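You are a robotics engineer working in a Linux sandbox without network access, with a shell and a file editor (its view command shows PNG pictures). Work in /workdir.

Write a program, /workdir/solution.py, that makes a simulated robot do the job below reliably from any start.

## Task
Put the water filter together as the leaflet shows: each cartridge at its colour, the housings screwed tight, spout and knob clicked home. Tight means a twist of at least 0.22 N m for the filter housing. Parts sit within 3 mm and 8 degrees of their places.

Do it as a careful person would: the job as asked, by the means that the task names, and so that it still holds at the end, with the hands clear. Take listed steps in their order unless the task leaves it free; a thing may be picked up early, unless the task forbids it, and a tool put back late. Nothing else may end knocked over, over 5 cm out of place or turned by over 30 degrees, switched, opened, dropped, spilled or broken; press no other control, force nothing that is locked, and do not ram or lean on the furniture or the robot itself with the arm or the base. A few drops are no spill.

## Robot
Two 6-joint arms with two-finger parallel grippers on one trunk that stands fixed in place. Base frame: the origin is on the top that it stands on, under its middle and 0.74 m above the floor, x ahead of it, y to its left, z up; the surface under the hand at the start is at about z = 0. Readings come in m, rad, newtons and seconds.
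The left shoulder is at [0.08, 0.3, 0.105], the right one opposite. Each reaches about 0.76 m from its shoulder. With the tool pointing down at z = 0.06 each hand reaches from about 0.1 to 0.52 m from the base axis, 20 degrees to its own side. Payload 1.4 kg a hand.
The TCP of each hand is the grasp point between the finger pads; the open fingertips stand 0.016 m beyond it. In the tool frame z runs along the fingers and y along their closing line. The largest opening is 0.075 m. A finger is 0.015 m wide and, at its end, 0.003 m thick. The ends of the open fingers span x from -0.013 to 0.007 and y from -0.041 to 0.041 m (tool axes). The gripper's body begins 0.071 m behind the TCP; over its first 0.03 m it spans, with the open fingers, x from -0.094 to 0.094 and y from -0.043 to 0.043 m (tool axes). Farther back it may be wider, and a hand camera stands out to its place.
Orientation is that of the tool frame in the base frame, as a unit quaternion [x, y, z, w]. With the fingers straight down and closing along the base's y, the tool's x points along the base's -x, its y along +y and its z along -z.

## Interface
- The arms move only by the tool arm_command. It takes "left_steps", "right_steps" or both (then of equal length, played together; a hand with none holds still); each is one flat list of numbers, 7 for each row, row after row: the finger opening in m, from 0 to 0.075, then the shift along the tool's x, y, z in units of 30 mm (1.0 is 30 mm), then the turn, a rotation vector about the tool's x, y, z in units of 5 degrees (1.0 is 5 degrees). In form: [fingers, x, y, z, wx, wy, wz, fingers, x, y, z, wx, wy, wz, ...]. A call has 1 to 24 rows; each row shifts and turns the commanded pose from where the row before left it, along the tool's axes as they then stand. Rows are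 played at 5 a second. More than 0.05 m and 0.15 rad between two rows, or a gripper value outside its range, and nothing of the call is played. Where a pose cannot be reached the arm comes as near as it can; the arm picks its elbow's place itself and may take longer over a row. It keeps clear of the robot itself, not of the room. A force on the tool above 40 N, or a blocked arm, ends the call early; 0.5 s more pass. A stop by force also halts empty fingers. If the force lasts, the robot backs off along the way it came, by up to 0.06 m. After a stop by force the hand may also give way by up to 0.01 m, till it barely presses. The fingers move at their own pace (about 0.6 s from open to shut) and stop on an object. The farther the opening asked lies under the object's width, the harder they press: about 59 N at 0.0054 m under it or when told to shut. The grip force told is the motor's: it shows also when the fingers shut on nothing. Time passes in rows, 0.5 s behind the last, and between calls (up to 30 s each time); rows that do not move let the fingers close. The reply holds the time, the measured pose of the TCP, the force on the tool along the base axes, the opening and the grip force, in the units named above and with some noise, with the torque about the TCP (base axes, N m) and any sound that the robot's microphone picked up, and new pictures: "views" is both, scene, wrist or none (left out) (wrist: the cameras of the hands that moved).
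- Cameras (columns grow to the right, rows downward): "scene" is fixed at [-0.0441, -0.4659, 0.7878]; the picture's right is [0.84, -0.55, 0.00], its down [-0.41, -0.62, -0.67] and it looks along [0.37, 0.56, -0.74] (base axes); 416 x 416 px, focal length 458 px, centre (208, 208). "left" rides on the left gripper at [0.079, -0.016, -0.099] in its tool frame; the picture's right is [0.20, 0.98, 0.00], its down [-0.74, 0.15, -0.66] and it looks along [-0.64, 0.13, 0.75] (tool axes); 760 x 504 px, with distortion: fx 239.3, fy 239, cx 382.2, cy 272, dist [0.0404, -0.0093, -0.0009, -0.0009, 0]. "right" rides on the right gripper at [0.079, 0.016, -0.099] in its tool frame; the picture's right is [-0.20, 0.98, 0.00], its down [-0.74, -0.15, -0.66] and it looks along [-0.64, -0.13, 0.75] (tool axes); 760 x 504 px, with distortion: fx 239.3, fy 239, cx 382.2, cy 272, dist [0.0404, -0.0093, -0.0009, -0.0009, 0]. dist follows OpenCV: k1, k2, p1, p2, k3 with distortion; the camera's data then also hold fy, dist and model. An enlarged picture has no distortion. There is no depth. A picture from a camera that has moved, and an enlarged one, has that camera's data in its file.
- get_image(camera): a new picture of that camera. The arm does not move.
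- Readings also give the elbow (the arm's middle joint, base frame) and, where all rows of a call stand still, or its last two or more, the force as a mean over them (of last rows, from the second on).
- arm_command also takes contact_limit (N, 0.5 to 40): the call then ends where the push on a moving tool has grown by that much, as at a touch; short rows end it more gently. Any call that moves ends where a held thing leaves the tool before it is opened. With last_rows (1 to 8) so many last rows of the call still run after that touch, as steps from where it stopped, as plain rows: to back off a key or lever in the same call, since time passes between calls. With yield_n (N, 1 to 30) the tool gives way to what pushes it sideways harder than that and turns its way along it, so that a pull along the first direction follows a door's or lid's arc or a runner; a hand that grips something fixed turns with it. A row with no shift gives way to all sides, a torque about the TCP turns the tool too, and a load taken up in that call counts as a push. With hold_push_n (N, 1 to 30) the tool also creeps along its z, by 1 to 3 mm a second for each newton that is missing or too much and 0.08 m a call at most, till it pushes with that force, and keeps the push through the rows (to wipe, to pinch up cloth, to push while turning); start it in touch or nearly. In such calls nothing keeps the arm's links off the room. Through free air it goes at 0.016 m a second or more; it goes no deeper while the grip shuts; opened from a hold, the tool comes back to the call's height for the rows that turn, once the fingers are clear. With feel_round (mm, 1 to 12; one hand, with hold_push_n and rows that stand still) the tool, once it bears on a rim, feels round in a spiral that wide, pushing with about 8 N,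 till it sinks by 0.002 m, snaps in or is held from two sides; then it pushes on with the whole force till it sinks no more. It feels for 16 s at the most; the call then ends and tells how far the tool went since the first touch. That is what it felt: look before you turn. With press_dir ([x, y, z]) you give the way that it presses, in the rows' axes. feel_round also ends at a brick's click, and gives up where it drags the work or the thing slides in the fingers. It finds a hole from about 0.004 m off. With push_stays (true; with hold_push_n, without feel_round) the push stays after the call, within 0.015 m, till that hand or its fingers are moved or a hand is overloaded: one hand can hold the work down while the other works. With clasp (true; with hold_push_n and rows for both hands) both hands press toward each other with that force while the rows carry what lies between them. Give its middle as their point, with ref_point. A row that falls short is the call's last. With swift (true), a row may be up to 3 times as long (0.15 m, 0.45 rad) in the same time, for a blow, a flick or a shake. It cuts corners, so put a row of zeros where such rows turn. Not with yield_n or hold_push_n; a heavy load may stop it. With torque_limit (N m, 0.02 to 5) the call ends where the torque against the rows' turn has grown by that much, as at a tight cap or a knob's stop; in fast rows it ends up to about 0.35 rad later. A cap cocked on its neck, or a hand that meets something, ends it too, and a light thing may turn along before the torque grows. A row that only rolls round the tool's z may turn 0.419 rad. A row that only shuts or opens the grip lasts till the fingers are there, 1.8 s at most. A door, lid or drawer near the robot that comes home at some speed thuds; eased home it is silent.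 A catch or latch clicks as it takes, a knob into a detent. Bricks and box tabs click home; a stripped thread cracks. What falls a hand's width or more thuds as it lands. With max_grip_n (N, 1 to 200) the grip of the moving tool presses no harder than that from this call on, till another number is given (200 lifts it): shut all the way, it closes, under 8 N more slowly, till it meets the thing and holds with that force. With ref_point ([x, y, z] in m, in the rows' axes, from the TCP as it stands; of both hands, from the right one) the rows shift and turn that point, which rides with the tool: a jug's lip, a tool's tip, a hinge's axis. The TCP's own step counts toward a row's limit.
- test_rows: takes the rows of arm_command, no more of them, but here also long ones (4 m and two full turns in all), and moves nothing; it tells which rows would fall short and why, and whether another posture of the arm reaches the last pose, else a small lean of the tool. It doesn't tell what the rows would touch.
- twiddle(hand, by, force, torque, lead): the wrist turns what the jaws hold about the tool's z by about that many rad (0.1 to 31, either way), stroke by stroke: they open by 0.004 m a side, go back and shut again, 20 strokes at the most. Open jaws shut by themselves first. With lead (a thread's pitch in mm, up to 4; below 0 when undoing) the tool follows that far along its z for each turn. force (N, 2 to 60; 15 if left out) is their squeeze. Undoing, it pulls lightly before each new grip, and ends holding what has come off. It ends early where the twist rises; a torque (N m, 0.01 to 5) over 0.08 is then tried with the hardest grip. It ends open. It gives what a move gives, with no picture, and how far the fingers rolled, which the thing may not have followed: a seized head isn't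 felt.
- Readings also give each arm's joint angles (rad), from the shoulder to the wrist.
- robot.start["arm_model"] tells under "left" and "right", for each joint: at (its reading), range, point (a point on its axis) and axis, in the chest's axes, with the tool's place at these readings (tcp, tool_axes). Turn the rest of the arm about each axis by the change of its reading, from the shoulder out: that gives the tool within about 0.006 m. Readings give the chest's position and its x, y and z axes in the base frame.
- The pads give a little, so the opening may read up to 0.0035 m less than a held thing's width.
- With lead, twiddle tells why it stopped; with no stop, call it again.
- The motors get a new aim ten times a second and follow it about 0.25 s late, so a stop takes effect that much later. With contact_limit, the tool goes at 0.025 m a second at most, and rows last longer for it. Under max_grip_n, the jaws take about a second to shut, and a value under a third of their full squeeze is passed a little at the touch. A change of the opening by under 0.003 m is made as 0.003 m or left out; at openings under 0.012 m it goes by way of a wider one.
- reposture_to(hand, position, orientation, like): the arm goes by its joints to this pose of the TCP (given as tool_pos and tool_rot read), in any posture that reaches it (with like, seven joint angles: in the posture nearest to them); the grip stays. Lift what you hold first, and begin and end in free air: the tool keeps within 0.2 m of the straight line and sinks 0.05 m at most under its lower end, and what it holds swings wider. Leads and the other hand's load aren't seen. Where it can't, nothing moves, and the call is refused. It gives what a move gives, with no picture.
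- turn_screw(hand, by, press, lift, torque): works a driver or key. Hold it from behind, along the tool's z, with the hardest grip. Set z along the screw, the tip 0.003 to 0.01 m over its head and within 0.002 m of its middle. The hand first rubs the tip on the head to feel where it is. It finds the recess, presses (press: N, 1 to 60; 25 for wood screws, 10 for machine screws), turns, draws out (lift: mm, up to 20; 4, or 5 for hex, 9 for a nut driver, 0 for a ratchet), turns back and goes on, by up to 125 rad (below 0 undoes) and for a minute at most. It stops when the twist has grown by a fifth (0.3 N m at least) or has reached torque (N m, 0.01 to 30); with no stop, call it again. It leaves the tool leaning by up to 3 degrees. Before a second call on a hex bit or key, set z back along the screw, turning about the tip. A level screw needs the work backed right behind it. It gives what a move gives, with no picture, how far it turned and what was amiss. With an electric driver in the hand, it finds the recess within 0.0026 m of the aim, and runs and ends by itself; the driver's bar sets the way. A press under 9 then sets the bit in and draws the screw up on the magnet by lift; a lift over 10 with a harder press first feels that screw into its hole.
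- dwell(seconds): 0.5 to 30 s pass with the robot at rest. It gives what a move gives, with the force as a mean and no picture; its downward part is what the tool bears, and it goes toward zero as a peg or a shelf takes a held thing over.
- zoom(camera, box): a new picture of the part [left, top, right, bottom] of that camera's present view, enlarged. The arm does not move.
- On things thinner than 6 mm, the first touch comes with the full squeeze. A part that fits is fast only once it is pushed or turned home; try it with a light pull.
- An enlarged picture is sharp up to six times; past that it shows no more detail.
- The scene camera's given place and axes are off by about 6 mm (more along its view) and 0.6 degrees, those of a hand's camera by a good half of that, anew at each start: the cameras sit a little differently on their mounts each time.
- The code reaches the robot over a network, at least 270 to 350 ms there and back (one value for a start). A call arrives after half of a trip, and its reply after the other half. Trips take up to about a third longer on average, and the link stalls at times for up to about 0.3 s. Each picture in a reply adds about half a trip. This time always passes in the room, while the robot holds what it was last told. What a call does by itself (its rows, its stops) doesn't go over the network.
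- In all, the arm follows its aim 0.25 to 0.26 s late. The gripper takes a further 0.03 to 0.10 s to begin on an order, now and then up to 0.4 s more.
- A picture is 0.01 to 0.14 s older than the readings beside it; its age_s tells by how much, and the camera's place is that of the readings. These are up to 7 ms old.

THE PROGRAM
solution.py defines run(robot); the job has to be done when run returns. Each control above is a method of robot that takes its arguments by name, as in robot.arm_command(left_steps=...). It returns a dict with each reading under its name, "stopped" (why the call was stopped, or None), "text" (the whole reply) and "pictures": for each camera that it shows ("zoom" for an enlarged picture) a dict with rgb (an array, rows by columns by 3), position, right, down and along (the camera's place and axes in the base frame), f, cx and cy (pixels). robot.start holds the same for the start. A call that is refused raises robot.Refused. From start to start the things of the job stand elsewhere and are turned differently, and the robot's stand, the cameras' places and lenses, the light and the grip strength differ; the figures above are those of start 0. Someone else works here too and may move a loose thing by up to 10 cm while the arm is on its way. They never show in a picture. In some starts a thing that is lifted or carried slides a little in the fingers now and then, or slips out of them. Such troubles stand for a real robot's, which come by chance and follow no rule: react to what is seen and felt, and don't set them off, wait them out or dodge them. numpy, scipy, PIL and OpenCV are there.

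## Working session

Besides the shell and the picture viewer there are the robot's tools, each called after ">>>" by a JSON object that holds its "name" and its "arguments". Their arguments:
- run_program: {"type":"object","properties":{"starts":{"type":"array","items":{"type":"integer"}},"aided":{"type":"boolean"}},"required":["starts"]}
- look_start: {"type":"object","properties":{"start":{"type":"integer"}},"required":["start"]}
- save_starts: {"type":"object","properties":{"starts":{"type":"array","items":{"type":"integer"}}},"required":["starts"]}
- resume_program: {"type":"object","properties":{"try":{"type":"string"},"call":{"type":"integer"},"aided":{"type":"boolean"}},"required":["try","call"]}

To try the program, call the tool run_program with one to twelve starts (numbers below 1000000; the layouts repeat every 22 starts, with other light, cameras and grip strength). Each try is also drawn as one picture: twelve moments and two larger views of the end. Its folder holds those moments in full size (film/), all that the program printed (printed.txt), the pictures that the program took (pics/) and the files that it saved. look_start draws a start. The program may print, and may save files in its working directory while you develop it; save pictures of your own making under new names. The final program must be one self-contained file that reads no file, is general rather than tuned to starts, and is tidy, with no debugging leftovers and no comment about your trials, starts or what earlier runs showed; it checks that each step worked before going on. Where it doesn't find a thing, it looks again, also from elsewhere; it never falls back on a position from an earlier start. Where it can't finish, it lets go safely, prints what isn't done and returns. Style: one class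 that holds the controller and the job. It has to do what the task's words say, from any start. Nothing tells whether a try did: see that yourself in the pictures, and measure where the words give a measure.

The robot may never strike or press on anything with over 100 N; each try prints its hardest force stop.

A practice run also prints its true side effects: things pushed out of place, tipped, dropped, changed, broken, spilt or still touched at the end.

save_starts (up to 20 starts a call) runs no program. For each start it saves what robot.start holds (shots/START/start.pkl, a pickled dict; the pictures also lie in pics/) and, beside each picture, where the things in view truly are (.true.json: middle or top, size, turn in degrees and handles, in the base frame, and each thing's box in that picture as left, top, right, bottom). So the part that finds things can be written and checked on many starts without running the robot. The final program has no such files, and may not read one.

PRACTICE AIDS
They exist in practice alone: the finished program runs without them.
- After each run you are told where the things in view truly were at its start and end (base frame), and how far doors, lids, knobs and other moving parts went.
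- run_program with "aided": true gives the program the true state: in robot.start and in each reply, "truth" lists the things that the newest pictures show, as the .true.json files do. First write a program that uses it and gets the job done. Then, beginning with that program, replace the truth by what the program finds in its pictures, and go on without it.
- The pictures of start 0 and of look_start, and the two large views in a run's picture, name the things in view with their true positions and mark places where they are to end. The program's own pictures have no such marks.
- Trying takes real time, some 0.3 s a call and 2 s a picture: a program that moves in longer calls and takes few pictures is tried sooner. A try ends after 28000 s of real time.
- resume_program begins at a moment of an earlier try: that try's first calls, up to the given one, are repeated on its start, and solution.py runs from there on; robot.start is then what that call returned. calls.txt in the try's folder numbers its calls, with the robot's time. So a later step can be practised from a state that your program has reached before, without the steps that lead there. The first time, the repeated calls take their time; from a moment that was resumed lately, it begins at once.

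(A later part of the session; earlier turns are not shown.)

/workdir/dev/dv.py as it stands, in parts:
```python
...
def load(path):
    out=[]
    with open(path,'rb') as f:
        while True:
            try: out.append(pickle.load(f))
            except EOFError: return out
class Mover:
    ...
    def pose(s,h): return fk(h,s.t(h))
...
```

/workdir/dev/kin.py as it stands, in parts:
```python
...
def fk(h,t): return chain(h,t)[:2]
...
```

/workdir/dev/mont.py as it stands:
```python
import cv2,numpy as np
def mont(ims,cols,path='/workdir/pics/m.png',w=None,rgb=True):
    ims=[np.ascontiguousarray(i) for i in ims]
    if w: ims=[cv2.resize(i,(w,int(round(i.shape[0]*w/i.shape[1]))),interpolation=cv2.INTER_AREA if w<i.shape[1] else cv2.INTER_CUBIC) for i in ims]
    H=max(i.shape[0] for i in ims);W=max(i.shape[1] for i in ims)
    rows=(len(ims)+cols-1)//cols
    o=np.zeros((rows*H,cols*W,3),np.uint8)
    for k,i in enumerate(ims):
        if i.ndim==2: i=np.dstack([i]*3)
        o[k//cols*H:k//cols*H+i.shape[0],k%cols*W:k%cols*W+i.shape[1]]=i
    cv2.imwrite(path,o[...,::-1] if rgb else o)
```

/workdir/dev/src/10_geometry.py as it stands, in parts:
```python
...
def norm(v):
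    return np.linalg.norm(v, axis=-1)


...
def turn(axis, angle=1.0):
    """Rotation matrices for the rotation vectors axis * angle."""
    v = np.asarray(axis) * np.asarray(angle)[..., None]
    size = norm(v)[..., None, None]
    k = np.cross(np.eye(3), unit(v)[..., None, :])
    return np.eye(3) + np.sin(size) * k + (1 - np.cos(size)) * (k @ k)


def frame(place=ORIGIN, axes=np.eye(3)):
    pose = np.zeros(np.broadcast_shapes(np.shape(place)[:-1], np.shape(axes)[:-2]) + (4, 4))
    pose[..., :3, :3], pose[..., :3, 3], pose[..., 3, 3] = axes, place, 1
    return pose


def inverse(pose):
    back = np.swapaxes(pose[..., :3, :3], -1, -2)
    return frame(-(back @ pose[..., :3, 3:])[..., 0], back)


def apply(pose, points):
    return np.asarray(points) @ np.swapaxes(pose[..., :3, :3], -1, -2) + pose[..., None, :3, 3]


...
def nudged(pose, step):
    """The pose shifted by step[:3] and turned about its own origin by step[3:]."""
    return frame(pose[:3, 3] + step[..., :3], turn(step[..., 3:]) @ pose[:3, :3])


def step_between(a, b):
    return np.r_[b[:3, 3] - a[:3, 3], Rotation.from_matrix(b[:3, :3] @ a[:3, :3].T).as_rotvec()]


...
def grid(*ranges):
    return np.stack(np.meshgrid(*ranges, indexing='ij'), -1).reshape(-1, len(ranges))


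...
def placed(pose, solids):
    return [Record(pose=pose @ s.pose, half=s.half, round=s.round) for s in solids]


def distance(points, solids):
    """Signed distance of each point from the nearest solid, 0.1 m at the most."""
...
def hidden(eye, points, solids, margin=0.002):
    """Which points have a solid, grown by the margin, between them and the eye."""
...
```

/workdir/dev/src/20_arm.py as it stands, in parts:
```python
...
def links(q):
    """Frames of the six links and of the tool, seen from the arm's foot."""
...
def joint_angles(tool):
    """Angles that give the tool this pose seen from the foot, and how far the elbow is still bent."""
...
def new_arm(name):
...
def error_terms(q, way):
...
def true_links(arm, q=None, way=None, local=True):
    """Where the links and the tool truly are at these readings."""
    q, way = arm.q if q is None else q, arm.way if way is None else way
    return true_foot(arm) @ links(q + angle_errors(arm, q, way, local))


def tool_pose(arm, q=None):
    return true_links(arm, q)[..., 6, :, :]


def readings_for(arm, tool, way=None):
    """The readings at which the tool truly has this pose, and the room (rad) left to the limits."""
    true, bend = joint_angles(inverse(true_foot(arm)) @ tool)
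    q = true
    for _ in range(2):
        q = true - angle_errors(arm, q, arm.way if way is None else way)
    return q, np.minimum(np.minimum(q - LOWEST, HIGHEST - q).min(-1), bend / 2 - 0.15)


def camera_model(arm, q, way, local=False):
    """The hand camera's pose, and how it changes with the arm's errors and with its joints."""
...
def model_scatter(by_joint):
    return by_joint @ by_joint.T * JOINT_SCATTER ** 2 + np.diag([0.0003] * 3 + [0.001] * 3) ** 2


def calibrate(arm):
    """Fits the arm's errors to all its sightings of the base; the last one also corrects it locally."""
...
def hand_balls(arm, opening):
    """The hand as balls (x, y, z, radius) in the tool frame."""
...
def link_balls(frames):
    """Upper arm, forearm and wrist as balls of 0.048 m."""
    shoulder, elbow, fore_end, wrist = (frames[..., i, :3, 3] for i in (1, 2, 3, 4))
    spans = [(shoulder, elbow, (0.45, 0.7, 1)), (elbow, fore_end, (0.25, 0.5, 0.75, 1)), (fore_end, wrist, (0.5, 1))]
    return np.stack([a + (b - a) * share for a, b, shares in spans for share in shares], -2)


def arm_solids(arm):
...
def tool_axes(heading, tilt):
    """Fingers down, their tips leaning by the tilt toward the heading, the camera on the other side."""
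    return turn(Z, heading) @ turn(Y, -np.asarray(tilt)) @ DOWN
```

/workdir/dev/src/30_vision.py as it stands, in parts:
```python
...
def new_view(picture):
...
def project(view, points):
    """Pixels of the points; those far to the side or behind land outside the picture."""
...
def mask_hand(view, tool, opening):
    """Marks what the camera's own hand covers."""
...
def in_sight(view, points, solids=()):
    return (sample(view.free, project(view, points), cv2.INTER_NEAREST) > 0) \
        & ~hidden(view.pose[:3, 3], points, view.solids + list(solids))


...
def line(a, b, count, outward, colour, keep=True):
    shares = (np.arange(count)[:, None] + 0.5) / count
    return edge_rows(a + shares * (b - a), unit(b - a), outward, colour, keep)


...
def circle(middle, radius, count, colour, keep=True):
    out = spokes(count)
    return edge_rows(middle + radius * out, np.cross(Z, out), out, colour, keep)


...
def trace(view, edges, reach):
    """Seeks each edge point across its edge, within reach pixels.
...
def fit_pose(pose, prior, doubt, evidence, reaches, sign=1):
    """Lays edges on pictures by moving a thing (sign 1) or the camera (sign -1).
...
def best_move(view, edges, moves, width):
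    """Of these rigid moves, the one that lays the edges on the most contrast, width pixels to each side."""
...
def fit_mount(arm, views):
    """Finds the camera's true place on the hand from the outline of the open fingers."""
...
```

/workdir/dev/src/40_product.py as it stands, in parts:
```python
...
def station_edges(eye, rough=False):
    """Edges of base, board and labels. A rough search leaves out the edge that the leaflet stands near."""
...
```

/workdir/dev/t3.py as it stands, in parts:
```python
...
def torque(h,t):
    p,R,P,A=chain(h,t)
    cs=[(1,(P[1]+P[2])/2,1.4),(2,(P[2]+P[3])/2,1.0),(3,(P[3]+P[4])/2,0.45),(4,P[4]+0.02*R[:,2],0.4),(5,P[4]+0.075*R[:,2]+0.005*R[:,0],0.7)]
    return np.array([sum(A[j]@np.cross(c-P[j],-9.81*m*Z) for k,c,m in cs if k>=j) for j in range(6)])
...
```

```bash
cd /workdir/dev/src
cat > 60_motion.py <<'E'

# ---------------------------------------------------------------- the job

def between(a, b, speed=1.0):
    """Readings for the rows of a joint move from a to b, eased at both ends."""
    tools = links(np.linspace(a, b, 9))[:, 6]
    steps = np.array([step_between(u, v) for u, v in zip(tools, tools[1:])])
    count = int(8 * max(norm(steps[:, :3]).max() / 0.032, norm(steps[:, 3:]).max() / 0.09) / speed) + 1
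    paces = np.r_[0.4, np.ones(count), 0.4] if count > 1 else np.ones(2)
    return a + np.cumsum(paces / paces.sum())[:, None] * (b - a)


def effort(a, b):
    return norm((a - b) * [1.2, 1.2, 1, 0.6, 0.5, 0.35])


class FilterAssembly:
    """Calibrates the arms on the filter base, finds the parts and fits them in the leaflet's order."""

    def __init__(self, robot):
        self.robot = robot
        self.random = np.random.default_rng(0)
        self.arms = [new_arm('left'), new_arm('right')]
        self.parts = []
        self.unsurveyed = []
        self.station = np.eye(4)
        self.scene_pose = None
        self.reply = None
        self.note(robot.start)
        for arm in self.arms:
            self.forget_aim(arm)

    # ------------------------------------------------------------ moving

    def note(self, reply):
        self.reply = reply
        for arm in self.arms:
            told = frame(reply[f'{arm.name}_tool_pos'], Rotation.from_quat(reply[f'{arm.name}_tool_rot']).as_matrix())
            arm.q = joint_angles(inverse(arm.told_foot) @ told)[0]
            arm.width = reply[f'{arm.name}_opening']

    @staticmethod
    def forget_aim(arm):
        arm.aim, arm.slack = arm.q.copy(), np.array([-FRICTION, FRICTION])

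    def send(self, arm, tools, **options):
        """Takes the commanded pose through these poses, from the first on. Tells whether all rows ran."""
        steps = inverse(tools[:-1]) @ tools[1:]
        rows = np.c_[np.full(len(steps), arm.opening), steps[:, :3, 3] / 0.03,
                     Rotation.from_matrix(steps[:, :3, :3]).as_rotvec(degrees=True) / 5]
        for first in range(0, len(rows), 24):
            steps = {f'{arm.name}_steps': rows[first:first + 24].ravel().tolist()}
            self.note(self.robot.arm_command(views='none', **steps, **options))
            if self.reply['stopped'] or 'out of reach' in self.reply['text']:
                return False
        return True

    def play(self, arm, path, pressing=False, **options):
        """Moves through these readings, aiming ahead of them by the friction of each joint."""
        lag, way, aims = np.clip(arm.aim - arm.q, *arm.slack), arm.way, [arm.aim]
        start = arm.q
        for step, q in zip(np.diff(np.vstack([start, path]), axis=0), path):
            lag, way = np.clip(lag + 10 * step, *arm.slack), np.clip(way + step / BACKLASH, -1, 1)
            aims.append(q + lag)
        if not self.send(arm, links(np.array(aims + aims[-1:]))[:, 6], **options):
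            arm.way = np.clip(arm.way + (arm.q - start) / BACKLASH, -1, 1)
            self.forget_aim(arm)
            return False
        arm.aim = aims[-1]
        arm.way = way if len(path) > 3 else np.clip(arm.way + (arm.q - start) / BACKLASH, -1, 1)
        if not pressing:
            for side, sign in enumerate((-1, 1)):
                ran = (lag == arm.slack[side]) & (sign * (arm.q - start) > 0.0015)
                arm.slack[side, ran] = np.clip(arm.aim - arm.q, -2.5 * FRICTION, 2.5 * FRICTION)[ran]
            drift = 0.3 * arm.slack.mean(0)
            arm.aim, arm.slack = arm.aim - drift, np.sort(arm.slack - drift, axis=0)
        return True

    def straight(self, arm, goal, step=0.008, **options):
        """Moves the tool along a straight line."""
        start = tool_pose(arm)
        whole = step_between(start, goal)
        count = int(max(norm(whole[:3]) / step, norm(whole[3:]) / 0.06)) + 1
        tools = nudged(start, whole * np.linspace(0, 1, count + 1)[1:, None])
        path, room = readings_for(arm, tools)
        for _ in range(3):
            path, room = readings_for(arm, tools, np.clip(arm.way + (path - arm.q) / BACKLASH, -1, 1))
        if room.min() < -0.1:
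            raise RuntimeError('out of reach')
        return self.play(arm, np.clip(path, LOWEST + 0.015, HIGHEST - 0.015), **options)

    def settle(self, arm, goal, within=0.0005, point=ORIGIN):
        """Corrects the tool's pose till this point of the tool frame is where it belongs."""
        for _ in range(4):
            if norm(apply(tool_pose(arm), point[None]) - apply(goal, point[None]))[0] < within:
                break
            self.straight(arm, goal)

    def grip(self, arm, opening, force=200, rows=2):
        arm.opening = float(np.clip(opening, 0, WIDEST))
        self.send(arm, np.stack([np.eye(4)] * (rows + 1)), max_grip_n=force)
        return arm.width

    # ------------------------------------------------------------ finding a way

    def fixtures(self):
        feet = [rod(a.foot[:3, 3], a.foot[:3, 3] + 0.16 * Z, 0.05) for a in self.arms]
        plates = [box(a.foot[:3, 3] - 0.01 * X, (0.05, 0.1, 0.02)) for a in self.arms]
        pole = placed(inverse(self.station), [rod(ORIGIN, 0.12 * Z, 0.055)])
        return [TABLE, BOARD, BASE, LEAFLET] + FITTINGS + feet + plates + pole

    def obstacles(self, arm, apart=()):
        """All that the arm has to keep off, without these parts and the one in its hand."""
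        solids = self.fixtures() + self.unsurveyed + arm_solids(self.other(arm))
        for part in self.parts:
            if part.pose is not None and part is not arm.held and not any(part is p for p in apart):
                solids += placed(part.pose, part.kind.solids)
        return solids

    def other(self, arm):
        return self.arms[arm is self.arms[0]]

    @staticmethod
    def clearance(arm, q, solids, balls):
        frames = true_links(arm, q)
        points = apply(frames[..., 6, :, :], balls[:, :3])
        hand = (distance(points, solids) - balls[:, 3]).min(-1)
        in_upper_arm = apply(inverse(frames[..., 1, :, :]), points)
        own = (distance(in_upper_arm, [rod(ORIGIN, 0.28 * Z, 0.045)]) - balls[:, 3]).min(-1)
        return np.minimum.reduce([hand, own, distance(link_balls(frames)[..., 1:, :], solids).min(-1) - 0.048])

    @staticmethod
    def carried_balls(arm):
        balls = hand_balls(arm, max(arm.opening, arm.width))
        if arm.held is None:
            return balls
        skin = arm.held.kind.skin
        return np.vstack([balls, np.c_[apply(arm.in_hand, skin[:, :3]), skin[:, 3]]])

    def route(self, arm, goal, room):
        """Readings to pass on the way to the goal, keeping this much room where its ends allow."""
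        solids, balls, ends = self.obstacles(arm), self.carried_balls(arm), np.array([arm.q, goal])
        at_ends, tips = self.clearance(arm, ends, solids, balls), tool_pose(arm, ends)[:, :3, 3]

        def clear(q):
            away = norm(tool_pose(arm, q)[:, None, :3, 3] - tips)
            return self.clearance(arm, q, solids, balls) > np.minimum(room, (at_ends - 0.002 + 0.1 * away).min(1))

        def joined(a, b):
            return clear(np.linspace(a, b, 3 + int(effort(a, b) / 0.04))[1:-1]).all()

        if joined(*ends):
            return [goal]
        shares, spreads = self.random.uniform(-0.1, 1.1, (500, 1)), self.random.uniform(0.05, 0.55, (500, 1))
        vias = arm.q + shares * (goal - arm.q) + spreads * (self.random.normal(size=(500, 6)) * 0.7 - np.eye(6)[1] * 0.5)
        vias = np.clip(vias, LOWEST + 0.08, HIGHEST - 0.08)
        vias = vias[clear(vias) & (readings_for(arm, tool_pose(arm, vias))[1] > 0.04)]
        leaving, arriving = [], []
        for via in vias[np.argsort(effort(arm.q, vias) + effort(vias, goal))][:70]:
            leaves, arrives = joined(arm.q, via), joined(via, goal)
            if leaves and arrives:
                return [via, goal]
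            leaving += [via] * int(leaves)
            arriving += [via] * int(arrives)
        pairs = sorted(((a, b) for a in leaving for b in arriving),
                       key=lambda p: effort(arm.q, p[0]) + effort(*p) + effort(p[1], goal))
        return next(([a, b, goal] for a, b in pairs[:120] if joined(a, b)), None)

    def travel(self, arm, goal):
        stops = self.route(arm, goal, 0.02) or self.route(arm, goal, 0.01)
        if stops is None:
            raise RuntimeError('no free way')
        speed = 1.0 if arm.held is None else 0.7
        if not self.play(arm, np.vstack([between(a, b, speed) for a, b in zip([arm.q] + stops, stops)])):
            raise RuntimeError('stopped on the way')

    @staticmethod
    def rest(arm):
        return np.array([0.8 * arm.side, -0.5, -0.25, 1.25, 0, 0])

    def park(self, arm):
        if effort(arm.q, self.rest(arm)) > 0.1:
            self.travel(arm, self.rest(arm))

E
cat > 70_looking.py <<'E'
    # ------------------------------------------------------------ looking

    def occluders(self, apart=()):
        return [solid for part in self.parts if part.pose is not None and not any(part is p for p in apart)
                for solid in placed(part.pose, part.kind.solids)]

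    def fit_camera(self, view, doubt, reaches):
        """Corrects the view's pose by the edges of the base and the board."""
        solids = self.occluders()

        def evidence(pose, reach):
            view.pose = pose
            edges = station_edges(pose[:3, 3], reach > 7)
            on_base = edges[:, 2] > 0.0101
            seen = in_sight(view, edges[:, :3], solids) & (on_base | ~hidden(pose[:3, 3], edges[:, :3], [BASE]))
            return [(view, edges[seen])]

        prior = view.pose
        span = 3 * math.sqrt(np.diag(doubt)[3:].max()) + 3 * math.sqrt(np.diag(doubt)[:3].max())
        start = prior
        for width, step in ((3, 0.02), (1.5, 0.007)):
            if span > 4 * step:
                angles = np.arange(-min(span, 0.15), min(span, 0.15) + 1e-6, step)
                moves = start @ frame(ORIGIN, turn(grid(angles, angles, angles))) @ inverse(start)
                edges = evidence(start, 8)[0][1][::2]
                start = inverse(best_move(view, edges, moves, width)) @ start if len(edges) else start
                span = 0.029
        fit = fit_pose(start, prior, doubt, evidence, reaches, -1)
        fit.sound = fit.good >= 40 and fit.share > 0.5
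        view.pose = fit.pose if fit.sound else prior
        return fit

    def hand_view(self, arm, picture):
        view = new_view(picture)
        view.q = joint_angles(inverse(arm.told_foot) @ view.pose @ inverse(arm.told_mount))[0]
        view.arm, view.way, view.solids = arm, arm.way, arm_solids(self.other(arm))
        view.pose = arm.mount
        mask_hand(view, np.eye(4), arm.width)
        view.pose = camera_model(arm, view.q, view.way, True)[0]
        return view

    def look(self, arm):
        """A picture of the arm's camera. Where it shows the base, it improves the arm's calibration."""
        view = self.hand_view(arm, self.robot.get_image(camera=arm.name)['pictures'][arm.name])
        self.follow_hand(arm)
        view.pose, by_error, by_joint = camera_model(arm, view.q, view.way)
        doubt = by_error @ arm.doubt @ by_error.T + 2 * model_scatter(by_joint)
        view.fit = self.fit_camera(view, doubt, (12, 12, 8, 5, 3, 2, 2) if len(arm.sightings) < 5 else (7, 5, 3, 2, 2))
        if view.fit.sound:
            arm.sightings.append(Record(q=view.q, way=view.way, pose=view.pose, weight=view.fit.weight, pull=view.fit.pull))
            calibrate(arm)
        view.tool = view.pose @ inverse(nudged(arm.mount, arm.errors[36:]))
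        self.follow_hand(arm)
        return view

    @staticmethod
    def follow_hand(arm):
        if arm.held is not None:
            arm.held.pose = tool_pose(arm) @ arm.in_hand

    def zoom(self, view, points):
        """An enlarged picture of these points, from the camera and the place that the view was taken from."""
        size = np.array(view.free.shape[::-1])
        pixels = np.clip(project(view, points), 0, size)
        half = size / 2 * np.clip(np.max((np.ptp(pixels, axis=0) + 16) / size), 1 / 5, 1)
        middle = np.clip((pixels.min(0) + pixels.max(0)) / 2, half, size - half)
        corners = np.r_[np.ceil(middle - half), np.floor(middle + half)].astype(int).tolist()
        camera = 'scene' if view.arm is None else view.arm.name
        close = new_view(self.robot.zoom(camera=camera, box=corners)['pictures']['zoom'])
        close.arm, close.solids = view.arm, view.solids
        if view.arm is not None:
            close.pose, close.tool = view.arm.mount, view.tool
            mask_hand(close, np.eye(4), view.arm.width)
        close.pose = view.pose
        return close

    def look_scene(self):
        view = new_view(self.robot.get_image(camera='scene')['pictures']['scene'])
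        view.pose = view.pose if self.scene_pose is None else self.scene_pose
        view.solids = arm_solids(self.arms[0]) + arm_solids(self.arms[1])
        return view

    def find_station(self):
        """Finds the filter base in the scene picture; from then on places count from it."""
        view = self.look_scene()
        told = view.pose
        edges = station_edges(told[:3, 3] - 0.3 * X)[::4]
        spots = grid(np.arange(0.12, 0.5, 0.006), np.arange(-0.3, 0.36, 0.006), [0], np.arange(-0.3, 0.31, 0.05))
        station = best_move(view, edges, frame(spots[:, :3], turn(Z, spots[:, 3])), 2.5)
        view.pose, view.solids = inverse(station) @ told, placed(inverse(station), view.solids)
        fit = self.fit_camera(view, np.diag([0.015] * 3 + [0.008, 0.008, 0.02]) ** 2, (8, 6, 4, 3, 2, 2))
        if not fit.sound:
            return False
        level = told @ inverse(view.pose)
        self.station = frame(level[:3, 3] * [1, 1, 0], turn(Z, math.atan2(level[1, 0], level[0, 0])))
        self.scene_pose = view.pose
        for arm in self.arms:
            arm.foot = inverse(self.station) @ arm.told_foot
        return True

    def vantages(self, arm, points, nearest=0.0, low=0.16):
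        """Random readings from which the hand's camera may look, and which of the points each one sees."""
        count = 1500
        swing, reach = self.random.uniform(-1.1, 1.1, count), self.random.uniform(0.14, 0.48, count)
        places = arm.foot[:3, 3] + np.c_[reach * np.cos(swing), reach * np.sin(swing), self.random.uniform(low, 0.33, count)]
        axes = tool_axes(swing + self.random.uniform(-0.6, 0.6, count), self.random.uniform(0, 0.9, count))
        q, room = readings_for(arm, frame(places, axes @ turn(Z, self.random.uniform(-1.4, 1.4, count))))
        q = q[room > 0.12]
        q = q[self.clearance(arm, q, self.obstacles(arm), self.carried_balls(arm)) > 0.025]
        local = apply(inverse(tool_pose(arm, q) @ arm.mount), points)
        x, y = (local[..., i] / np.maximum(local[..., 2], 1e-3) for i in (0, 1))
        return q, (abs(x) < 1.3) & (y > -1.0) & (y < -0.15) & (norm(local) > nearest), norm(local)

    def calibrate_arm(self, arm):
        """Looks at the base from postures that tell the most about the arm. Gives the views."""
        marks = grid((-0.05, 0.05), np.linspace(-0.165, 0.165, 5), [BASE_TOP])
        q, seen, ranges = self.vantages(arm, marks)
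        worth = (seen * np.minimum(1, 0.3 / ranges)).mean(1)
        q, worth = q[np.argsort(-worth)[:120]], np.sort(worth)[::-1][:120]
        views, left = [], list(range(len(q)))
        while len(arm.sightings) < 7 and len(views) < 14:
            gains = []
            for i in left:
                by_error = camera_model(arm, q[i], np.sign(q[i] - arm.q))[1] / np.array([0.001] * 3 + [0.003] * 3)[:, None]
                news = np.linalg.slogdet(np.eye(6) + by_error @ arm.doubt @ by_error.T)[1]
                gains.append((news if arm.sightings else 0) + 8 * worth[i] - 0.5 * effort(arm.q, q[i]))
            self.travel(arm, q[left.pop(int(np.argmax(gains)))])
            views.append(self.look(arm))
            if len(views) == 1:
                arm.mount = fit_mount(arm, views).pose
                arm.sightings.clear() if False else None
                calibrate(arm) if arm.sightings else None
        mount = fit_mount(arm, views)
        if len(arm.sightings) < 5 or mount.share < 0.7:
            raise RuntimeError(f'the {arm.name} camera could not be calibrated')
        arm.mount = mount.pose
        calibrate(arm)
        return views

    def prepare(self):
        for arm in self.arms:
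            arm.opening = WIDEST
            self.play(arm, between(arm.q, arm.q + [0, -0.3, 0, -0.1, 0, 0], 0.7))
            self.play(arm, between(arm.q, self.rest(arm)))
        if not self.find_station():
            raise RuntimeError('the filter base is not in sight')
        self.unsurveyed = [box((0.05, 0, 0.085), (0.25, 0.6, 0.085))]
        views = []
        for arm in self.arms:
            views += self.calibrate_arm(arm)
            self.park(arm)
        return views

E
cat > /workdir/dev/build.py <<'E'
import glob
open('/workdir/dev/main.py','w').write(''.join(open(f).read() for f in sorted(glob.glob('/workdir/dev/src/*.py'))).rstrip('\n')+'\n')
E
cd ..; python build.py
cat > tool.py <<'E'
"""development helpers"""
import sys,pickle,time,json,copy,glob,os
sys.path.insert(0,'/workdir/dev')
from main import *
from dv import Log,load
from mont import mont
np.set_printoptions(precision=4,suppress=True,linewidth=170)
def mm(v): return (np.asarray(v)*1000).round(1)
def show(view,edges=None,k=1,col=(255,0,255),im=None,reach=None,rad=8):
    if im is None:
        im=np.clip(view.image,0,255).astype(np.uint8).copy()
        im=cv2.resize(im,None,fx=k,fy=k,interpolation=cv2.INTER_CUBIC)
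        fr=cv2.resize(view.free,None,fx=k,fy=k,interpolation=cv2.INTER_NEAREST)
        cv2.drawContours(im,cv2.findContours(fr,cv2.RETR_LIST,cv2.CHAIN_APPROX_SIMPLE)[0],-1,(255,160,0),1)
    if edges is not None and len(edges):
        good=np.zeros(len(edges),bool)
        if reach: off,_,f=trace(view,edges,reach);good=f&(abs(off)<reach/2)
        for p,g in zip(project(view,edges[:,:3]),good):
            if abs(p).max()<3000: cv2.circle(im,tuple(np.rint(((p+.5)*k-.5)*8).astype(int)),rad,(0,255,0) if g else col,-1,cv2.LINE_AA,3)
    return im
class Replay:
    """answers with a given start and pictures"""
    Refused=KeyError
    def __init__(s,start): s.start=start
    def get_image(s,camera): return s.start
def shot(i):
    r=pickle.load(open(f'/workdir/shots/{i}/start.pkl','rb'));T={}
    for c in ('scene','left','right'):
        for t in json.load(open(f'/workdir/shots/{i}/pics/000_{c}.true.json'))['things']: T[(t['name'],tuple(t['centre']))]=t
    return r,list(T.values())
def dump(job,path):
    r=job.robot;job.robot=None
    try: pickle.dump(job,open(path,'wb'))
    finally: job.robot=r
E
cat > s0.py <<'E'
from tool import *
for i in range(20):
    r,T=shot(i);j=FilterAssembly(Replay(r));t=time.time();ok=j.find_station()
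    b=[x for x in T if x['name']=='water filter base'][0]['centre']
    print(i,ok,mm(j.station[:2,3]-b[:2]),np.degrees(j.station[1,0]).round(2),round(time.time()-t,1))
a=j.arms[0];print(links(j.rest(a))[6])
q=np.array([0.3,0.2,-0.3,1.0,0.2,0.5]);print(joint_angles(links(q)[6]))
import kin;print(kin.fk('left',q),a.told_foot@links(q)[6])
exec(open('t3.py').read().split('def torque')[1].split('for gr')[0].join(['from kin import chain\ndef torque','']));print(torque('left',q),error_terms(q,0)[2])
E
python s0.py
```

```text
0 True [ 2.4 -1.9] -0.13 4.2
1 True [-12.4 -89.6] -0.18 3.1
2 True [ -9.7 -14.6] -0.02 4.7
3 True [-9.9  4.1] 0.16 5.0
4 True [ -0.1 -10.9] -0.63 5.0
5 True [-5.7  0.4] 0.36 4.8
6 True [-7.1 87.4] 0.15 4.9
7 True [ 5.2 -5.5] -0.5 4.3
8 True [ 0.5 -3.9] 0.23 3.0
9 True [ -4.9 -95.3] -0.27 3.1
10 True [-5.9 14.1] 0.09 3.0
11 True [-7.3 82.7] 0.24 3.0
12 True [ 5.1 -4.3] -0.59 2.9
13 True [ -6.7 -87.1] -0.12 4.8
14 True [  7.5 -19.3] -0.73 4.9
15 True [ 11.6 -18.9] 0.02 5.0
16 True [ 1.6 -6.1] -0.02 4.8
17 True [-1.9 74.2] 0.22 5.0
18 True [-14.4   0.7] -0.48 3.4
19 True [11.6  3.7] 0.18 3.0
[[-0.334  -0.7174  0.6114  0.1544]
 [-0.3439  0.6967  0.6295  0.159 ]
 [-0.8776  0.     -0.4794  0.3938]
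 [ 0.      0.      0.      1.    ]]
(array([ 0.3,  0.2, -0.3,  1. ,  0.2,  0.5]), np.float64(1.0306253189347234))
(array([0.4499, 0.4768, 0.2415]), array([[-0.8521,  0.0011,  0.5233],
       [ 0.2282,  0.9006,  0.3698],
       [-0.4709,  0.4346, -0.7677]])) [[-0.8521  0.0011  0.5233  0.4499]
 [ 0.2282  0.9006  0.3698  0.4768]
 [-0.4709  0.4346 -0.7677  0.2415]
 [ 0.      0.      0.      1.    ]]
[ 0.      7.388   5.7158  0.9338 -0.105  -0.0149] [ 0.      7.388   5.7158  0.9338 -0.105  -0.0149]
```

```bash
cd /workdir/dev; python - <<'E'
p='src/70_looking.py';s=open(p).read()
old=s[s.index("        view.pose, view.solids = inverse(station) @ told"):s.index("        if not fit.sound:\n            return False")]
new='''        view.pose, view.solids = inverse(station) @ told, placed(inverse(station), view.solids)
        doubt = np.diag([0.015] * 3 + [0.008, 0.008, 0.02]) ** 2
        view.pose = self.fit_camera(view, doubt, (8, 6, 4, 3)).pose
        slide = best_move(view, station_edges(view.pose[:3, 3]), frame(np.arange(-0.2, 0.2, 0.002)[:, None] * Y), 1.5)
        view.pose, view.solids = inverse(slide) @ view.pose, placed(inverse(slide), view.solids)
        fit = self.fit_camera(view, doubt / 4, (5, 4, 3, 2, 2))
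'''
s=s.replace(old,new).replace('''                arm.sightings.clear() if False else None
                calibrate(arm) if arm.sightings else None
''','''                calibrate(arm)
''')
open(p,'w').write(s)
p='src/20_arm.py';s=open(p).read()
s=s.replace('''    for _ in range(2):
        weight = np.diag(ERROR''','''    if not arm.sightings:
        return
    for _ in range(2):
        weight = np.diag(ERROR''')
open(p,'w').write(s)
E
python build.py; python s0.py | head -20
cat > /workdir/solution.py <<'E'
import sys; sys.path.insert(0,'/workdir/dev')
from tool import *
def run(robot):
    robot=Log(robot);j=FilterAssembly(robot);t=time.time()
    views=j.prepare()
    print('station',mm(j.station[:3,3]),'time',j.reply['time'],time.time()-t)
    for v in views: print(v.arm.name[0],v.fit.good,round(v.fit.share,2),end='; ')
    for a in j.arms: print('\n',np.rint(a.errors*1000).astype(int).tolist(),mm(a.mount[:3,3]-a.told_mount[:3,3]))
    j.views=views;dump(j,'job.pkl')
    mont([show(v,station_edges(v.pose[:3,3]),reach=2) for v in views],4,path='cal.png',w=480)
E
```

```text
0 True [ 2.4 -2. ] -0.13 5.7
1 True [-12.5  -8.1] -0.12 5.3
2 True [ -9.9 -14.8] -0.04 5.4
3 True [-10.1   4. ] 0.17 5.5
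4 True [ -0.3 -11.3] -0.64 5.4
5 True [-5.9  0.7] 0.38 5.1
6 True [-6.6  5.8] 0.05 3.9
7 True [ 5.4 -5.3] -0.51 4.2
8 True [ 0.5 -3.9] 0.22 3.4
9 True [ -5.4 -14. ] -0.23 3.8
10 True [-6.7 13.1] 0.08 4.1
11 True [-6.6  2.4] 0.18 3.5
12 True [ 5.  -4.4] -0.61 4.4
13 True [-7.3 -5.6] 0.04 4.5
14 True [  7.4 -19.6] -0.72 4.5
15 True [ 11.5 -19. ] -0.0 5.3
16 True [ 1.6 -6.1] -0.02 3.9
17 True [-0.6 -6. ] -0.03 3.6
18 True [-14.8   1. ] -0.49 3.5
19 True [11.7  3.7] 0.18 4.6
```

>>> {"name": "run_program", "arguments": {"starts": [8,9], "aided": true}}

```text
start 8: the program crashed; ended at 117 s after 38 calls; force stops 0; side effects: none; picture: runs/009_start8/film.png
truly, at the start (base frame, m): housing seal middle [0.415, 0.29, 0.021], turned -90.0 degrees; sediment cartridge middle [0.216, 0.329, 0.055], turned 89.0 degrees; housing seal middle [0.415, 0.198, 0.021], turned -90.0 degrees; carbon cartridge middle [0.342, 0.396, 0.055], turned 93.0 degrees; housing seal middle [0.415, 0.106, 0.021], turned -90.0 degrees; ceramic cartridge middle [0.219, 0.428, 0.055], turned 101.0 degrees; filter housing middle [0.245, -0.13, 0.066], turned -90.0 degrees; filter housing middle [0.245, -0.22, 0.066], turned -90.0 degrees; filter housing middle [0.34, -0.175, 0.066], turned -90.0 degrees; filter spout middle [0.43, -0.098, 0.087], turned -90.0 degrees; flow knob middle [0.501, 0.069, 0.021], turned 6.0 degrees; grey filter board middle [0.355, 0.095, 0.014], turned -90.0 degrees; water filter base middle [0.28, 0.095, 0.046], turned -90.0 degrees; leaflet middle [0.643, 0.167, 0.133], turned -87.0 degrees
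truly, at the end (base frame, m): housing seal middle [0.415, 0.29, 0.021], turned -90.0 degrees; sediment cartridge middle [0.216, 0.329, 0.055], turned 89.0 degrees; housing seal middle [0.415, 0.198, 0.021], turned -90.0 degrees; carbon cartridge middle [0.342, 0.396, 0.055], turned 93.0 degrees; housing seal middle [0.415, 0.106, 0.021], turned -90.0 degrees; ceramic cartridge middle [0.219, 0.428, 0.055], turned 101.0 degrees; filter housing middle [0.245, -0.13, 0.066], turned -90.0 degrees; filter housing middle [0.245, -0.22, 0.066], turned -90.0 degrees; filter housing middle [0.34, -0.175, 0.066], turned -90.0 degrees; filter spout middle [0.43, -0.098, 0.087], turned -90.0 degrees; flow knob middle [0.501, 0.069, 0.021], turned 6.0 degrees
Traceback (most recent call last):
  File "solution.py", line 5, in run
    views=j.prepare()
  File "/workdir/dev/main.py", line 870, in prepare
    views += self.calibrate_arm(arm)
             ~~~~~~~~~~~~~~~~~~^^^^^
  File "/workdir/dev/main.py", line 848, in calibrate_arm
    self.travel(arm, q[left.pop(int(np.argmax(gains)))])
    ~~~~~~~~~~~^^^^^^^^^^^^^^^^^^^^^^^^^^^^^^^^^^^^^^^^^
  File "/workdir/dev/main.py", line 707, in travel
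    if not self.play(arm, np.vstack([between(a, b, speed) for a, b in zip([arm.q] + stops, stops)])):
           ~~~~~~~~~^^^^^^^^^^^^^^^^^^^^^^^^^^^^^^^^^^^^^^^^^^^^^^^^^^^^^^^^^^^^^^^^^^^^^^^^^^^^^^^^
  File "/workdir/dev/main.py", line 598, in play
    if not self.send(arm, links(np.array(aims + aims[-1:]))[:, 6], **options):
           ~~~~~~~~~^^^^^^^^^^^^^^^^^^^^^^^^^^^^^^^^^^^^^^^^^^^^^^^^^^^^^^^^^
  File "/workdir/dev/main.py", line 586, in send
    self.note(self.robot.arm_command(views='none', **steps, **options))
              ~~~~~~~~~~~~~~~~~~~~~~^^^^^^^^^^^^^^^^^^^^^^^^^^^^^^^^^^
  File "/workdir/dev/dv.py", line 12, in call
    try: r=f(**k)
           ~^^^^^
Refused: row 1 steps farther than a row can; nothing moved

start 9: the program crashed; ended at 104 s after 33 calls; force stops 0; side effects: none; picture: runs/009_start9/film.png
truly, at the start (base frame, m): housing seal middle [0.415, 0.34, 0.021], turned -90.0 degrees; sediment cartridge middle [0.275, 0.401, 0.055], turned -128.0 degrees; housing seal middle [0.415, 0.248, 0.021], turned -90.0 degrees; carbon cartridge middle [0.379, 0.46, 0.055], turned 152.0 degrees; housing seal middle [0.415, 0.156, 0.021], turned -90.0 degrees; ceramic cartridge middle [0.291, 0.559, 0.017], turned -179.0 degrees; filter housing middle [0.245, -0.08, 0.066], turned -90.0 degrees; filter housing middle [0.262, -0.18, 0.037], turned -97.0 degrees; filter housing middle [0.386, -0.133, 0.037], turned -14.0 degrees; filter spout middle [0.43, -0.048, 0.087], turned -90.0 degrees; flow knob middle [0.448, 0.089, 0.021], turned -81.0 degrees; water filter base middle [0.28, 0.145, 0.046], turned -90.0 degrees; grey filter board middle [0.355, 0.145, 0.014], turned -90.0 degrees
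truly, at the end (base frame, m): housing seal middle [0.415, 0.34, 0.021], turned -90.0 degrees; sediment cartridge middle [0.275, 0.401, 0.055], turned -128.0 degrees; housing seal middle [0.415, 0.248, 0.021], turned -90.0 degrees; carbon cartridge middle [0.379, 0.46, 0.055], turned 152.0 degrees; housing seal middle [0.415, 0.156, 0.021], turned -90.0 degrees; ceramic cartridge middle [0.291, 0.559, 0.017], turned -179.0 degrees; filter housing middle [0.245, -0.08, 0.066], turned -90.0 degrees; filter housing middle [0.262, -0.18, 0.037], turned -97.0 degrees; filter housing middle [0.386, -0.133, 0.037], turned -14.0 degrees; filter spout middle [0.43, -0.048, 0.087], turned -90.0 degrees; flow knob middle [0.448, 0.089, 0.021], turned -81.0 degrees
Traceback (most recent call last):
  File "solution.py", line 5, in run
    views=j.prepare()
  File "/workdir/dev/main.py", line 870, in prepare
    views += self.calibrate_arm(arm)
             ~~~~~~~~~~~~~~~~~~^^^^^
  File "/workdir/dev/main.py", line 848, in calibrate_arm
    self.travel(arm, q[left.pop(int(np.argmax(gains)))])
    ~~~~~~~~~~~^^^^^^^^^^^^^^^^^^^^^^^^^^^^^^^^^^^^^^^^^
  File "/workdir/dev/main.py", line 707, in travel
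    if not self.play(arm, np.vstack([between(a, b, speed) for a, b in zip([arm.q] + stops, stops)])):
           ~~~~~~~~~^^^^^^^^^^^^^^^^^^^^^^^^^^^^^^^^^^^^^^^^^^^^^^^^^^^^^^^^^^^^^^^^^^^^^^^^^^^^^^^^
  File "/workdir/dev/main.py", line 598, in play
    if not self.send(arm, links(np.array(aims + aims[-1:]))[:, 6], **options):
           ~~~~~~~~~^^^^^^^^^^^^^^^^^^^^^^^^^^^^^^^^^^^^^^^^^^^^^^^^^^^^^^^^^
  File "/workdir/dev/main.py", line 586, in send
    self.note(self.robot.arm_command(views='none', **steps, **options))
              ~~~~~~~~~~~~~~~~~~~~~~^^^^^^^^^^^^^^^^^^^^^^^^^^^^^^^^^^
  File "/workdir/dev/dv.py", line 12, in call
    try: r=f(**k)
           ~^^^^^
Refused: row 1 steps farther than a row can; nothing moved
```

```bash
cd /workdir/dev; cat > d0.py <<'E'
from tool import *
L=load('../runs/009_start9/log.pkl')
for i,(n,a,r) in enumerate(L):
    if n=='arm_command':
        h='left' if 'left_steps' in a else 'right';rows=np.reshape(a[h+'_steps'],(-1,7))
        print(i,h,len(rows),rows[0,1:].round(2),r.get(h+'_joint angles'),r.get('stopped'),[l for l in r.get('text','').split('\n') if not l.startswith(('left','right','chest','time'))])
E
python d0.py
```

```text
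1 left 10 [-0.05  0.06 -0.18 -0.31 -0.28 -0.  ] [-0.836, -0.225, 0.0, 1.742, 1.246, 1.588, -0.834] None []
2 left 15 [-0.12 -0.04 -0.15 -0.14 -0.14 -0.29] [-0.784, -0.506, 0.0, 1.319, 1.25, 1.576, -0.002] None []
3 right 10 [-0.08  0.   -0.23 -0.   -0.42 -0.  ] [0.007, 0.148, 0.0, 1.29, 1.332, 1.56, 0.01] None []
4 right 15 [ 0.05 -0.33 -0.16  0.16 -0.15  0.25] [-0.792, -0.517, 0.0, 1.335, 1.246, 1.593, 0.005] None []
6 left 24 [ 0.24 -0.16  0.15  0.32  0.29  0.45] [0.192, -0.539, 0.0, 1.831, 1.414, 1.22, -0.829] None []
7 left 1 [0. 0. 0. 0. 0. 0.] [0.192, -0.539, 0.0, 1.833, 1.414, 1.22, -0.831] None []
9 left 18 [-0.14  0.14 -0.03 -0.24  0.1  -0.51] [0.77, -0.187, 0.0, 1.466, 1.37, 1.709, 0.962] None []
11 left 24 [ 0.06 -0.02  0.01  0.1   0.16  0.59] [0.831, 0.157, 0.0, 1.197, 1.344, 1.424, -0.99] None []
12 left 11 [-0.12  0.15  0.12  0.1  -0.12  0.98] [0.855, 0.291, 0.0, 1.1, 1.333, 1.306, -1.773] None []
14 left 18 [ 0.27 -0.36 -0.32 -0.01  0.35 -0.61] [0.579, -0.787, 0.0, 1.868, 1.222, 1.888, -1.068] None []
16 left 16 [-0.11 -0.12  0.08  0.2  -0.19 -0.25] [0.44, -0.764, 0.0, 1.976, 1.333, 1.155, -0.346] None []
18 left 19 [-0.17  0.09 -0.12 -0.21 -0.08 -0.29] [-0.091, -0.243, 0.0, 1.669, 1.398, 1.203, 0.454] None []
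20 left 17 [ 0.23  0.15  0.05 -0.12  0.05  0.67] [0.086, -0.555, 0.0, 1.854, 1.375, 1.637, -0.447] None []
22 left 19 [-0.17  0.17 -0.15 -0.13 -0.22 -0.72] [-0.784, -0.494, 0.0, 1.316, 1.264, 1.592, 0.009] None []
23 right 24 [ 0.09  0.3   0.09 -0.45  0.22 -0.25] [0.73, -0.007, 0.0, 1.339, 1.36, 1.276, -0.166] None []
24 right 2 [ 0.    0.26  0.15 -0.22  0.16 -0.25] [0.752, 0.007, 0.0, 1.339, 1.363, 1.265, -0.173] None []
26 right 13 [ 0.14  0.19 -0.02  0.3   0.02 -0.04] [1.623, -0.649, 0.0, 1.951, 1.314, 2.307, 0.323] None []
28 right 19 [ 0.01 -0.12 -0.02 -0.26  0.24 -0.33] [0.492, -0.698, 0.0, 1.787, 1.375, 1.065, -1.555] None []
30 right 24 [ 0.36 -0.    0.05 -0.05  0.51  0.66] [-0.37, -0.372, 0.0, 1.803, 0.934, 1.477, -0.438] None []
31 right 22 [ 0.12 -0.41  0.12  0.48  0.13  0.84] [-0.909, -0.143, 0.0, 1.829, 0.607, 1.726, 0.384] None []
33 right 19 [ 0.29  1.8  -1.16 -2.23  0.01 -1.89] None None ['']
```

```bash
cd /workdir/dev; cat > d0.py <<'E'
from tool import *
L=load(sys.argv[1]+'/log.pkl')
pose=lambda r,h:frame(r[h+'_tool_pos'],Rotation.from_quat(r[h+'_tool_rot']).as_matrix())
A={h:pose(L[0][2],h) for h in('left','right')};Q=dict(A)
for i,(n,a,r) in enumerate(L):
    if n=='arm_command' and 'refused' not in r:
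        h='left' if 'left_steps' in a else 'right';rows=np.reshape(a[h+'_steps'],(-1,7));B=Q[h]
        for w in rows: S=frame(w[1:4]*.03,turn(w[4:]*math.radians(5)));A[h]=A[h]@S;B=B@S
        Q[h]=pose(r,h)
        print(i,h,mm(step_between(A[h],Q[h])),mm(step_between(B,Q[h])))
E
python d0.py ../runs/009_start9
```

```text
1 left [ -2.1  -2.5  -6.4 -16.5  27.7   0.6] [ -2.1  -2.5  -6.4 -16.5  27.7   0.6]
2 left [ 2.1  1.7 -1.5  5.3  9.8 -5.5] [ -1.1   1.1   3.9  21.7 -17.9  -6.3]
3 right [-1.4  0.9 -5.6  2.1 23.9  2.8] [-1.4  0.9 -5.6  2.1 23.9  2.8]
4 right [-1.3  1.6 -1.   1.9 -1.  -8.8] [ -4.5   1.6   0.4  -0.2 -24.9 -11.7]
6 left [  3.2   0.6   2.4   0.7 -12.3  13.5] [  4.   -1.9   5.2  -4.5 -22.2  19. ]
7 left [  3.    0.3   1.7   2.  -11.4  10.6] [-0.2 -0.3 -0.7  1.3  0.9 -2.8]
9 left [-1.8  2.4 -3.  11.7  9.6 -4.7] [ -5.8   1.9  -4.8   9.7  21.1 -15.2]
11 left [-0.1  3.6 -0.8  9.3  3.3 16.2] [ 2.2  1.3  3.6 -2.3 -6.5 20.9]
12 left [-0.7  4.7 -1.9  9.3  7.9 15.8] [-1.6  0.6 -0.4 -0.   4.6 -0.4]
14 left [  3.6  -4.2   3.3 -10.  -17.7  -7.9] [  8.9  -6.9   1.4 -19.2 -25.6 -23.7]
16 left [  2.8  -0.7   1.6   1.9 -17.   -4.6] [-1.4  3.5 -1.1 11.9  0.6  3.3]
18 left [ -2.3  -1.   -2.3   5.4  -2.1 -14.5] [-5.   0.4 -6.2  3.6 14.9 -9.8]
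20 left [  1.8  -1.2   1.2 -10.9  -8.9  12.5] [  3.   -1.1   3.2 -16.4  -6.7  27. ]
22 left [-1.1 -1.7 -4.8 -1.9 20.3  0.2] [  0.4  -2.2  -4.2   8.9  29.2 -12.4]
23 right [  1.4  -1.4   0.9   2.2 -11.5 -13.9] [ -0.9  -2.7   1.1   0.2 -10.5  -5.1]
24 right [  1.9  -1.8  -0.3   1.2  -6.2 -11.3] [ 0.4 -0.6 -1.2 -0.9  5.3  2.6]
26 right [0.  4.3 0.9 6.7 6.6 9.3] [-0.9  4.9  2.   5.4 12.7 20.6]
28 right [ -0.2  -0.6  -6.9 -15.2  22.2  -7.8] [ -0.8  -5.   -7.4 -22.   15.5 -17. ]
30 right [-1.3  3.1  2.9 -2.2 -2.9 16.3] [  1.9   5.5   9.1  13.2 -24.9  24.2]
31 right [ 49.7  42.9  28.3 -16.2 -54.3 240.7] [ 47.   41.5  25.1 -13.9 -51.3 224.4]
```

```bash
cd /workdir/dev; cat > d1.py <<'E'
from tool import *
L=load('../runs/009_start9/log.pkl')
print(L[31][2]['text'])
print([j['range'] for j in L[0][2]['arm_model']['right']['joints']] if 'joints' in L[0][2]['arm_model']['right'] else L[0][2]['arm_model']['right'])
L=load('../runs/009_start8/log.pkl');print(L[-3][2]['text'][-900:])
E
python d1.py; python d0.py ../runs/009_start8 | tail -4
```

```text
time: 102.3
left_tool_pos: [0.2142, 0.4588, 0.3936]
left_tool_rot: [-0.339, 0.793, 0.2, 0.466]
left_force: [0.6, -1.1, -1.2]
left_ft_torque: [0.0, 0.05, 0.0]
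left_opening: 0.0749
left_finger_force: 0.0
left_joint angles: [-0.787, -0.494, 0.0, 1.311, 1.262, 1.592, 0.009]
left_elbow: [-0.0141, 0.226, 0.3377]
right_tool_pos: [0.2894, -0.6108, 0.2076]
right_tool_rot: [0.574, 0.705, -0.175, 0.378]
right_force: [12.5, 30.9, 7.7]
right_ft_torque: [-3.42, 1.86, -1.46]
right_opening: 0.0729
right_finger_force: 0.0
right_joint angles: [-0.909, -0.143, 0.0, 1.829, 0.607, 1.726, 0.384]
right_elbow: [0.049, -0.2858, 0.366]
right joints allow a turn about the tool's z of: [1.571, -2.618]
chest position: [0.0, -0.0002, 0.1051]
chest axes: [[1.0, 0.0, 0.0], [0.0, 1.0, -0.0004], [0.0, 0.0004, 1.0]]
{'at': [0.00768, 0.44331, 0.0, 1.28666, 1.43065, 1.56416, 0.01169], 'range': [[-2.58309, 3.01942], [-1.53589, 2.05949], [0.0, 0.0], [0.03491, 3.05433], [-1.53589, 1.53589], [0.03491, 3.10669], [-2.05949, 2.05949]], 'point': [[0.06, -0.3, -0.0409], [0.08, -0.2998, 0.0], [0.08, -0.2998, 0.0], [0.1933, -0.299, 0.2385], [0.4447, -0.297, 0.2589], [0.4827, -0.2968, 0.1842], [0.4426, -0.2968, 0.1496]], 'axis': [[0.0, 0.0, 1.0], [-0.0076, 1.0, 0.0], [0.0, 0.0, 0.0], [-0.0076, 1.0, 0.0], [-0.0076, 1.0, 0.0], [-0.9998, -0.0076, 0.0191], [-0.0192, 0.0066, -0.9998]], 'slides': [False, False, False, False, False, False, False], 'tcp': [0.3961, -0.2958, 0.0195], 'tool_axes': [[-0.9998, 0.0041, 0.0192], [0.0043, 1.0, 0.0065], [-0.0192, 0.0066, -0.9998]]}
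time: 115.7
left_tool_pos: [0.2145, 0.4597, 0.3944]
left_tool_rot: [-0.334, 0.792, 0.202, 0.47]
left_force: [0.1, 0.1, -0.7]
left_ft_torque: [-0.06, 0.03, 0.0]
left_opening: 0.075
left_finger_force: 0.1
left_joint angles: [-0.798, -0.499, 0.0, 1.319, 1.248, 1.578, -0.003]
left_elbow: [-0.0141, 0.224, 0.337]
right_tool_pos: [0.3147, -0.6619, 0.194]
right_tool_rot: [-0.017, 0.919, -0.348, 0.184]
right_force: [-0.2, 21.3, 9.0]
right_ft_torque: [-0.71, -0.04, -0.09]
right_opening: 0.0743
right_finger_force: 0.1
right_joint angles: [-0.812, 0.073, 0.0, 1.71, 0.565, 1.754, -0.923]
right_elbow: [0.087, -0.329, 0.3678]
right joints allow a turn about the tool's z of: [3.142, -1.047]
chest position: [-0.0, 0.0, 0.105]
chest axes: [[1.0, 0.0, 0.0001], [0.0, 1.0, -0.0003], [-0.0001, 0.0003, 1.0]]
31 right [-0.2  0.6  1.9 -4.4  8.5  6.6] [-0.1  0.   0.   1.5  0.9  0.8]
33 right [  0.6   0.7   2.2   0.2 -21.3   5.1] [  0.9  -0.4   0.9   4.8 -29.8  -1.5]
35 right [ -0.3   4.5   6.2   0.9 -10.2   9.8] [-3.9  3.2  1.7  0.5 11.1  4.7]
36 right [ 29.6  32.6  26.2  15.6 -82.3 101.3] [ 29.   28.6  20.6  14.6 -72.2  91.5]
```

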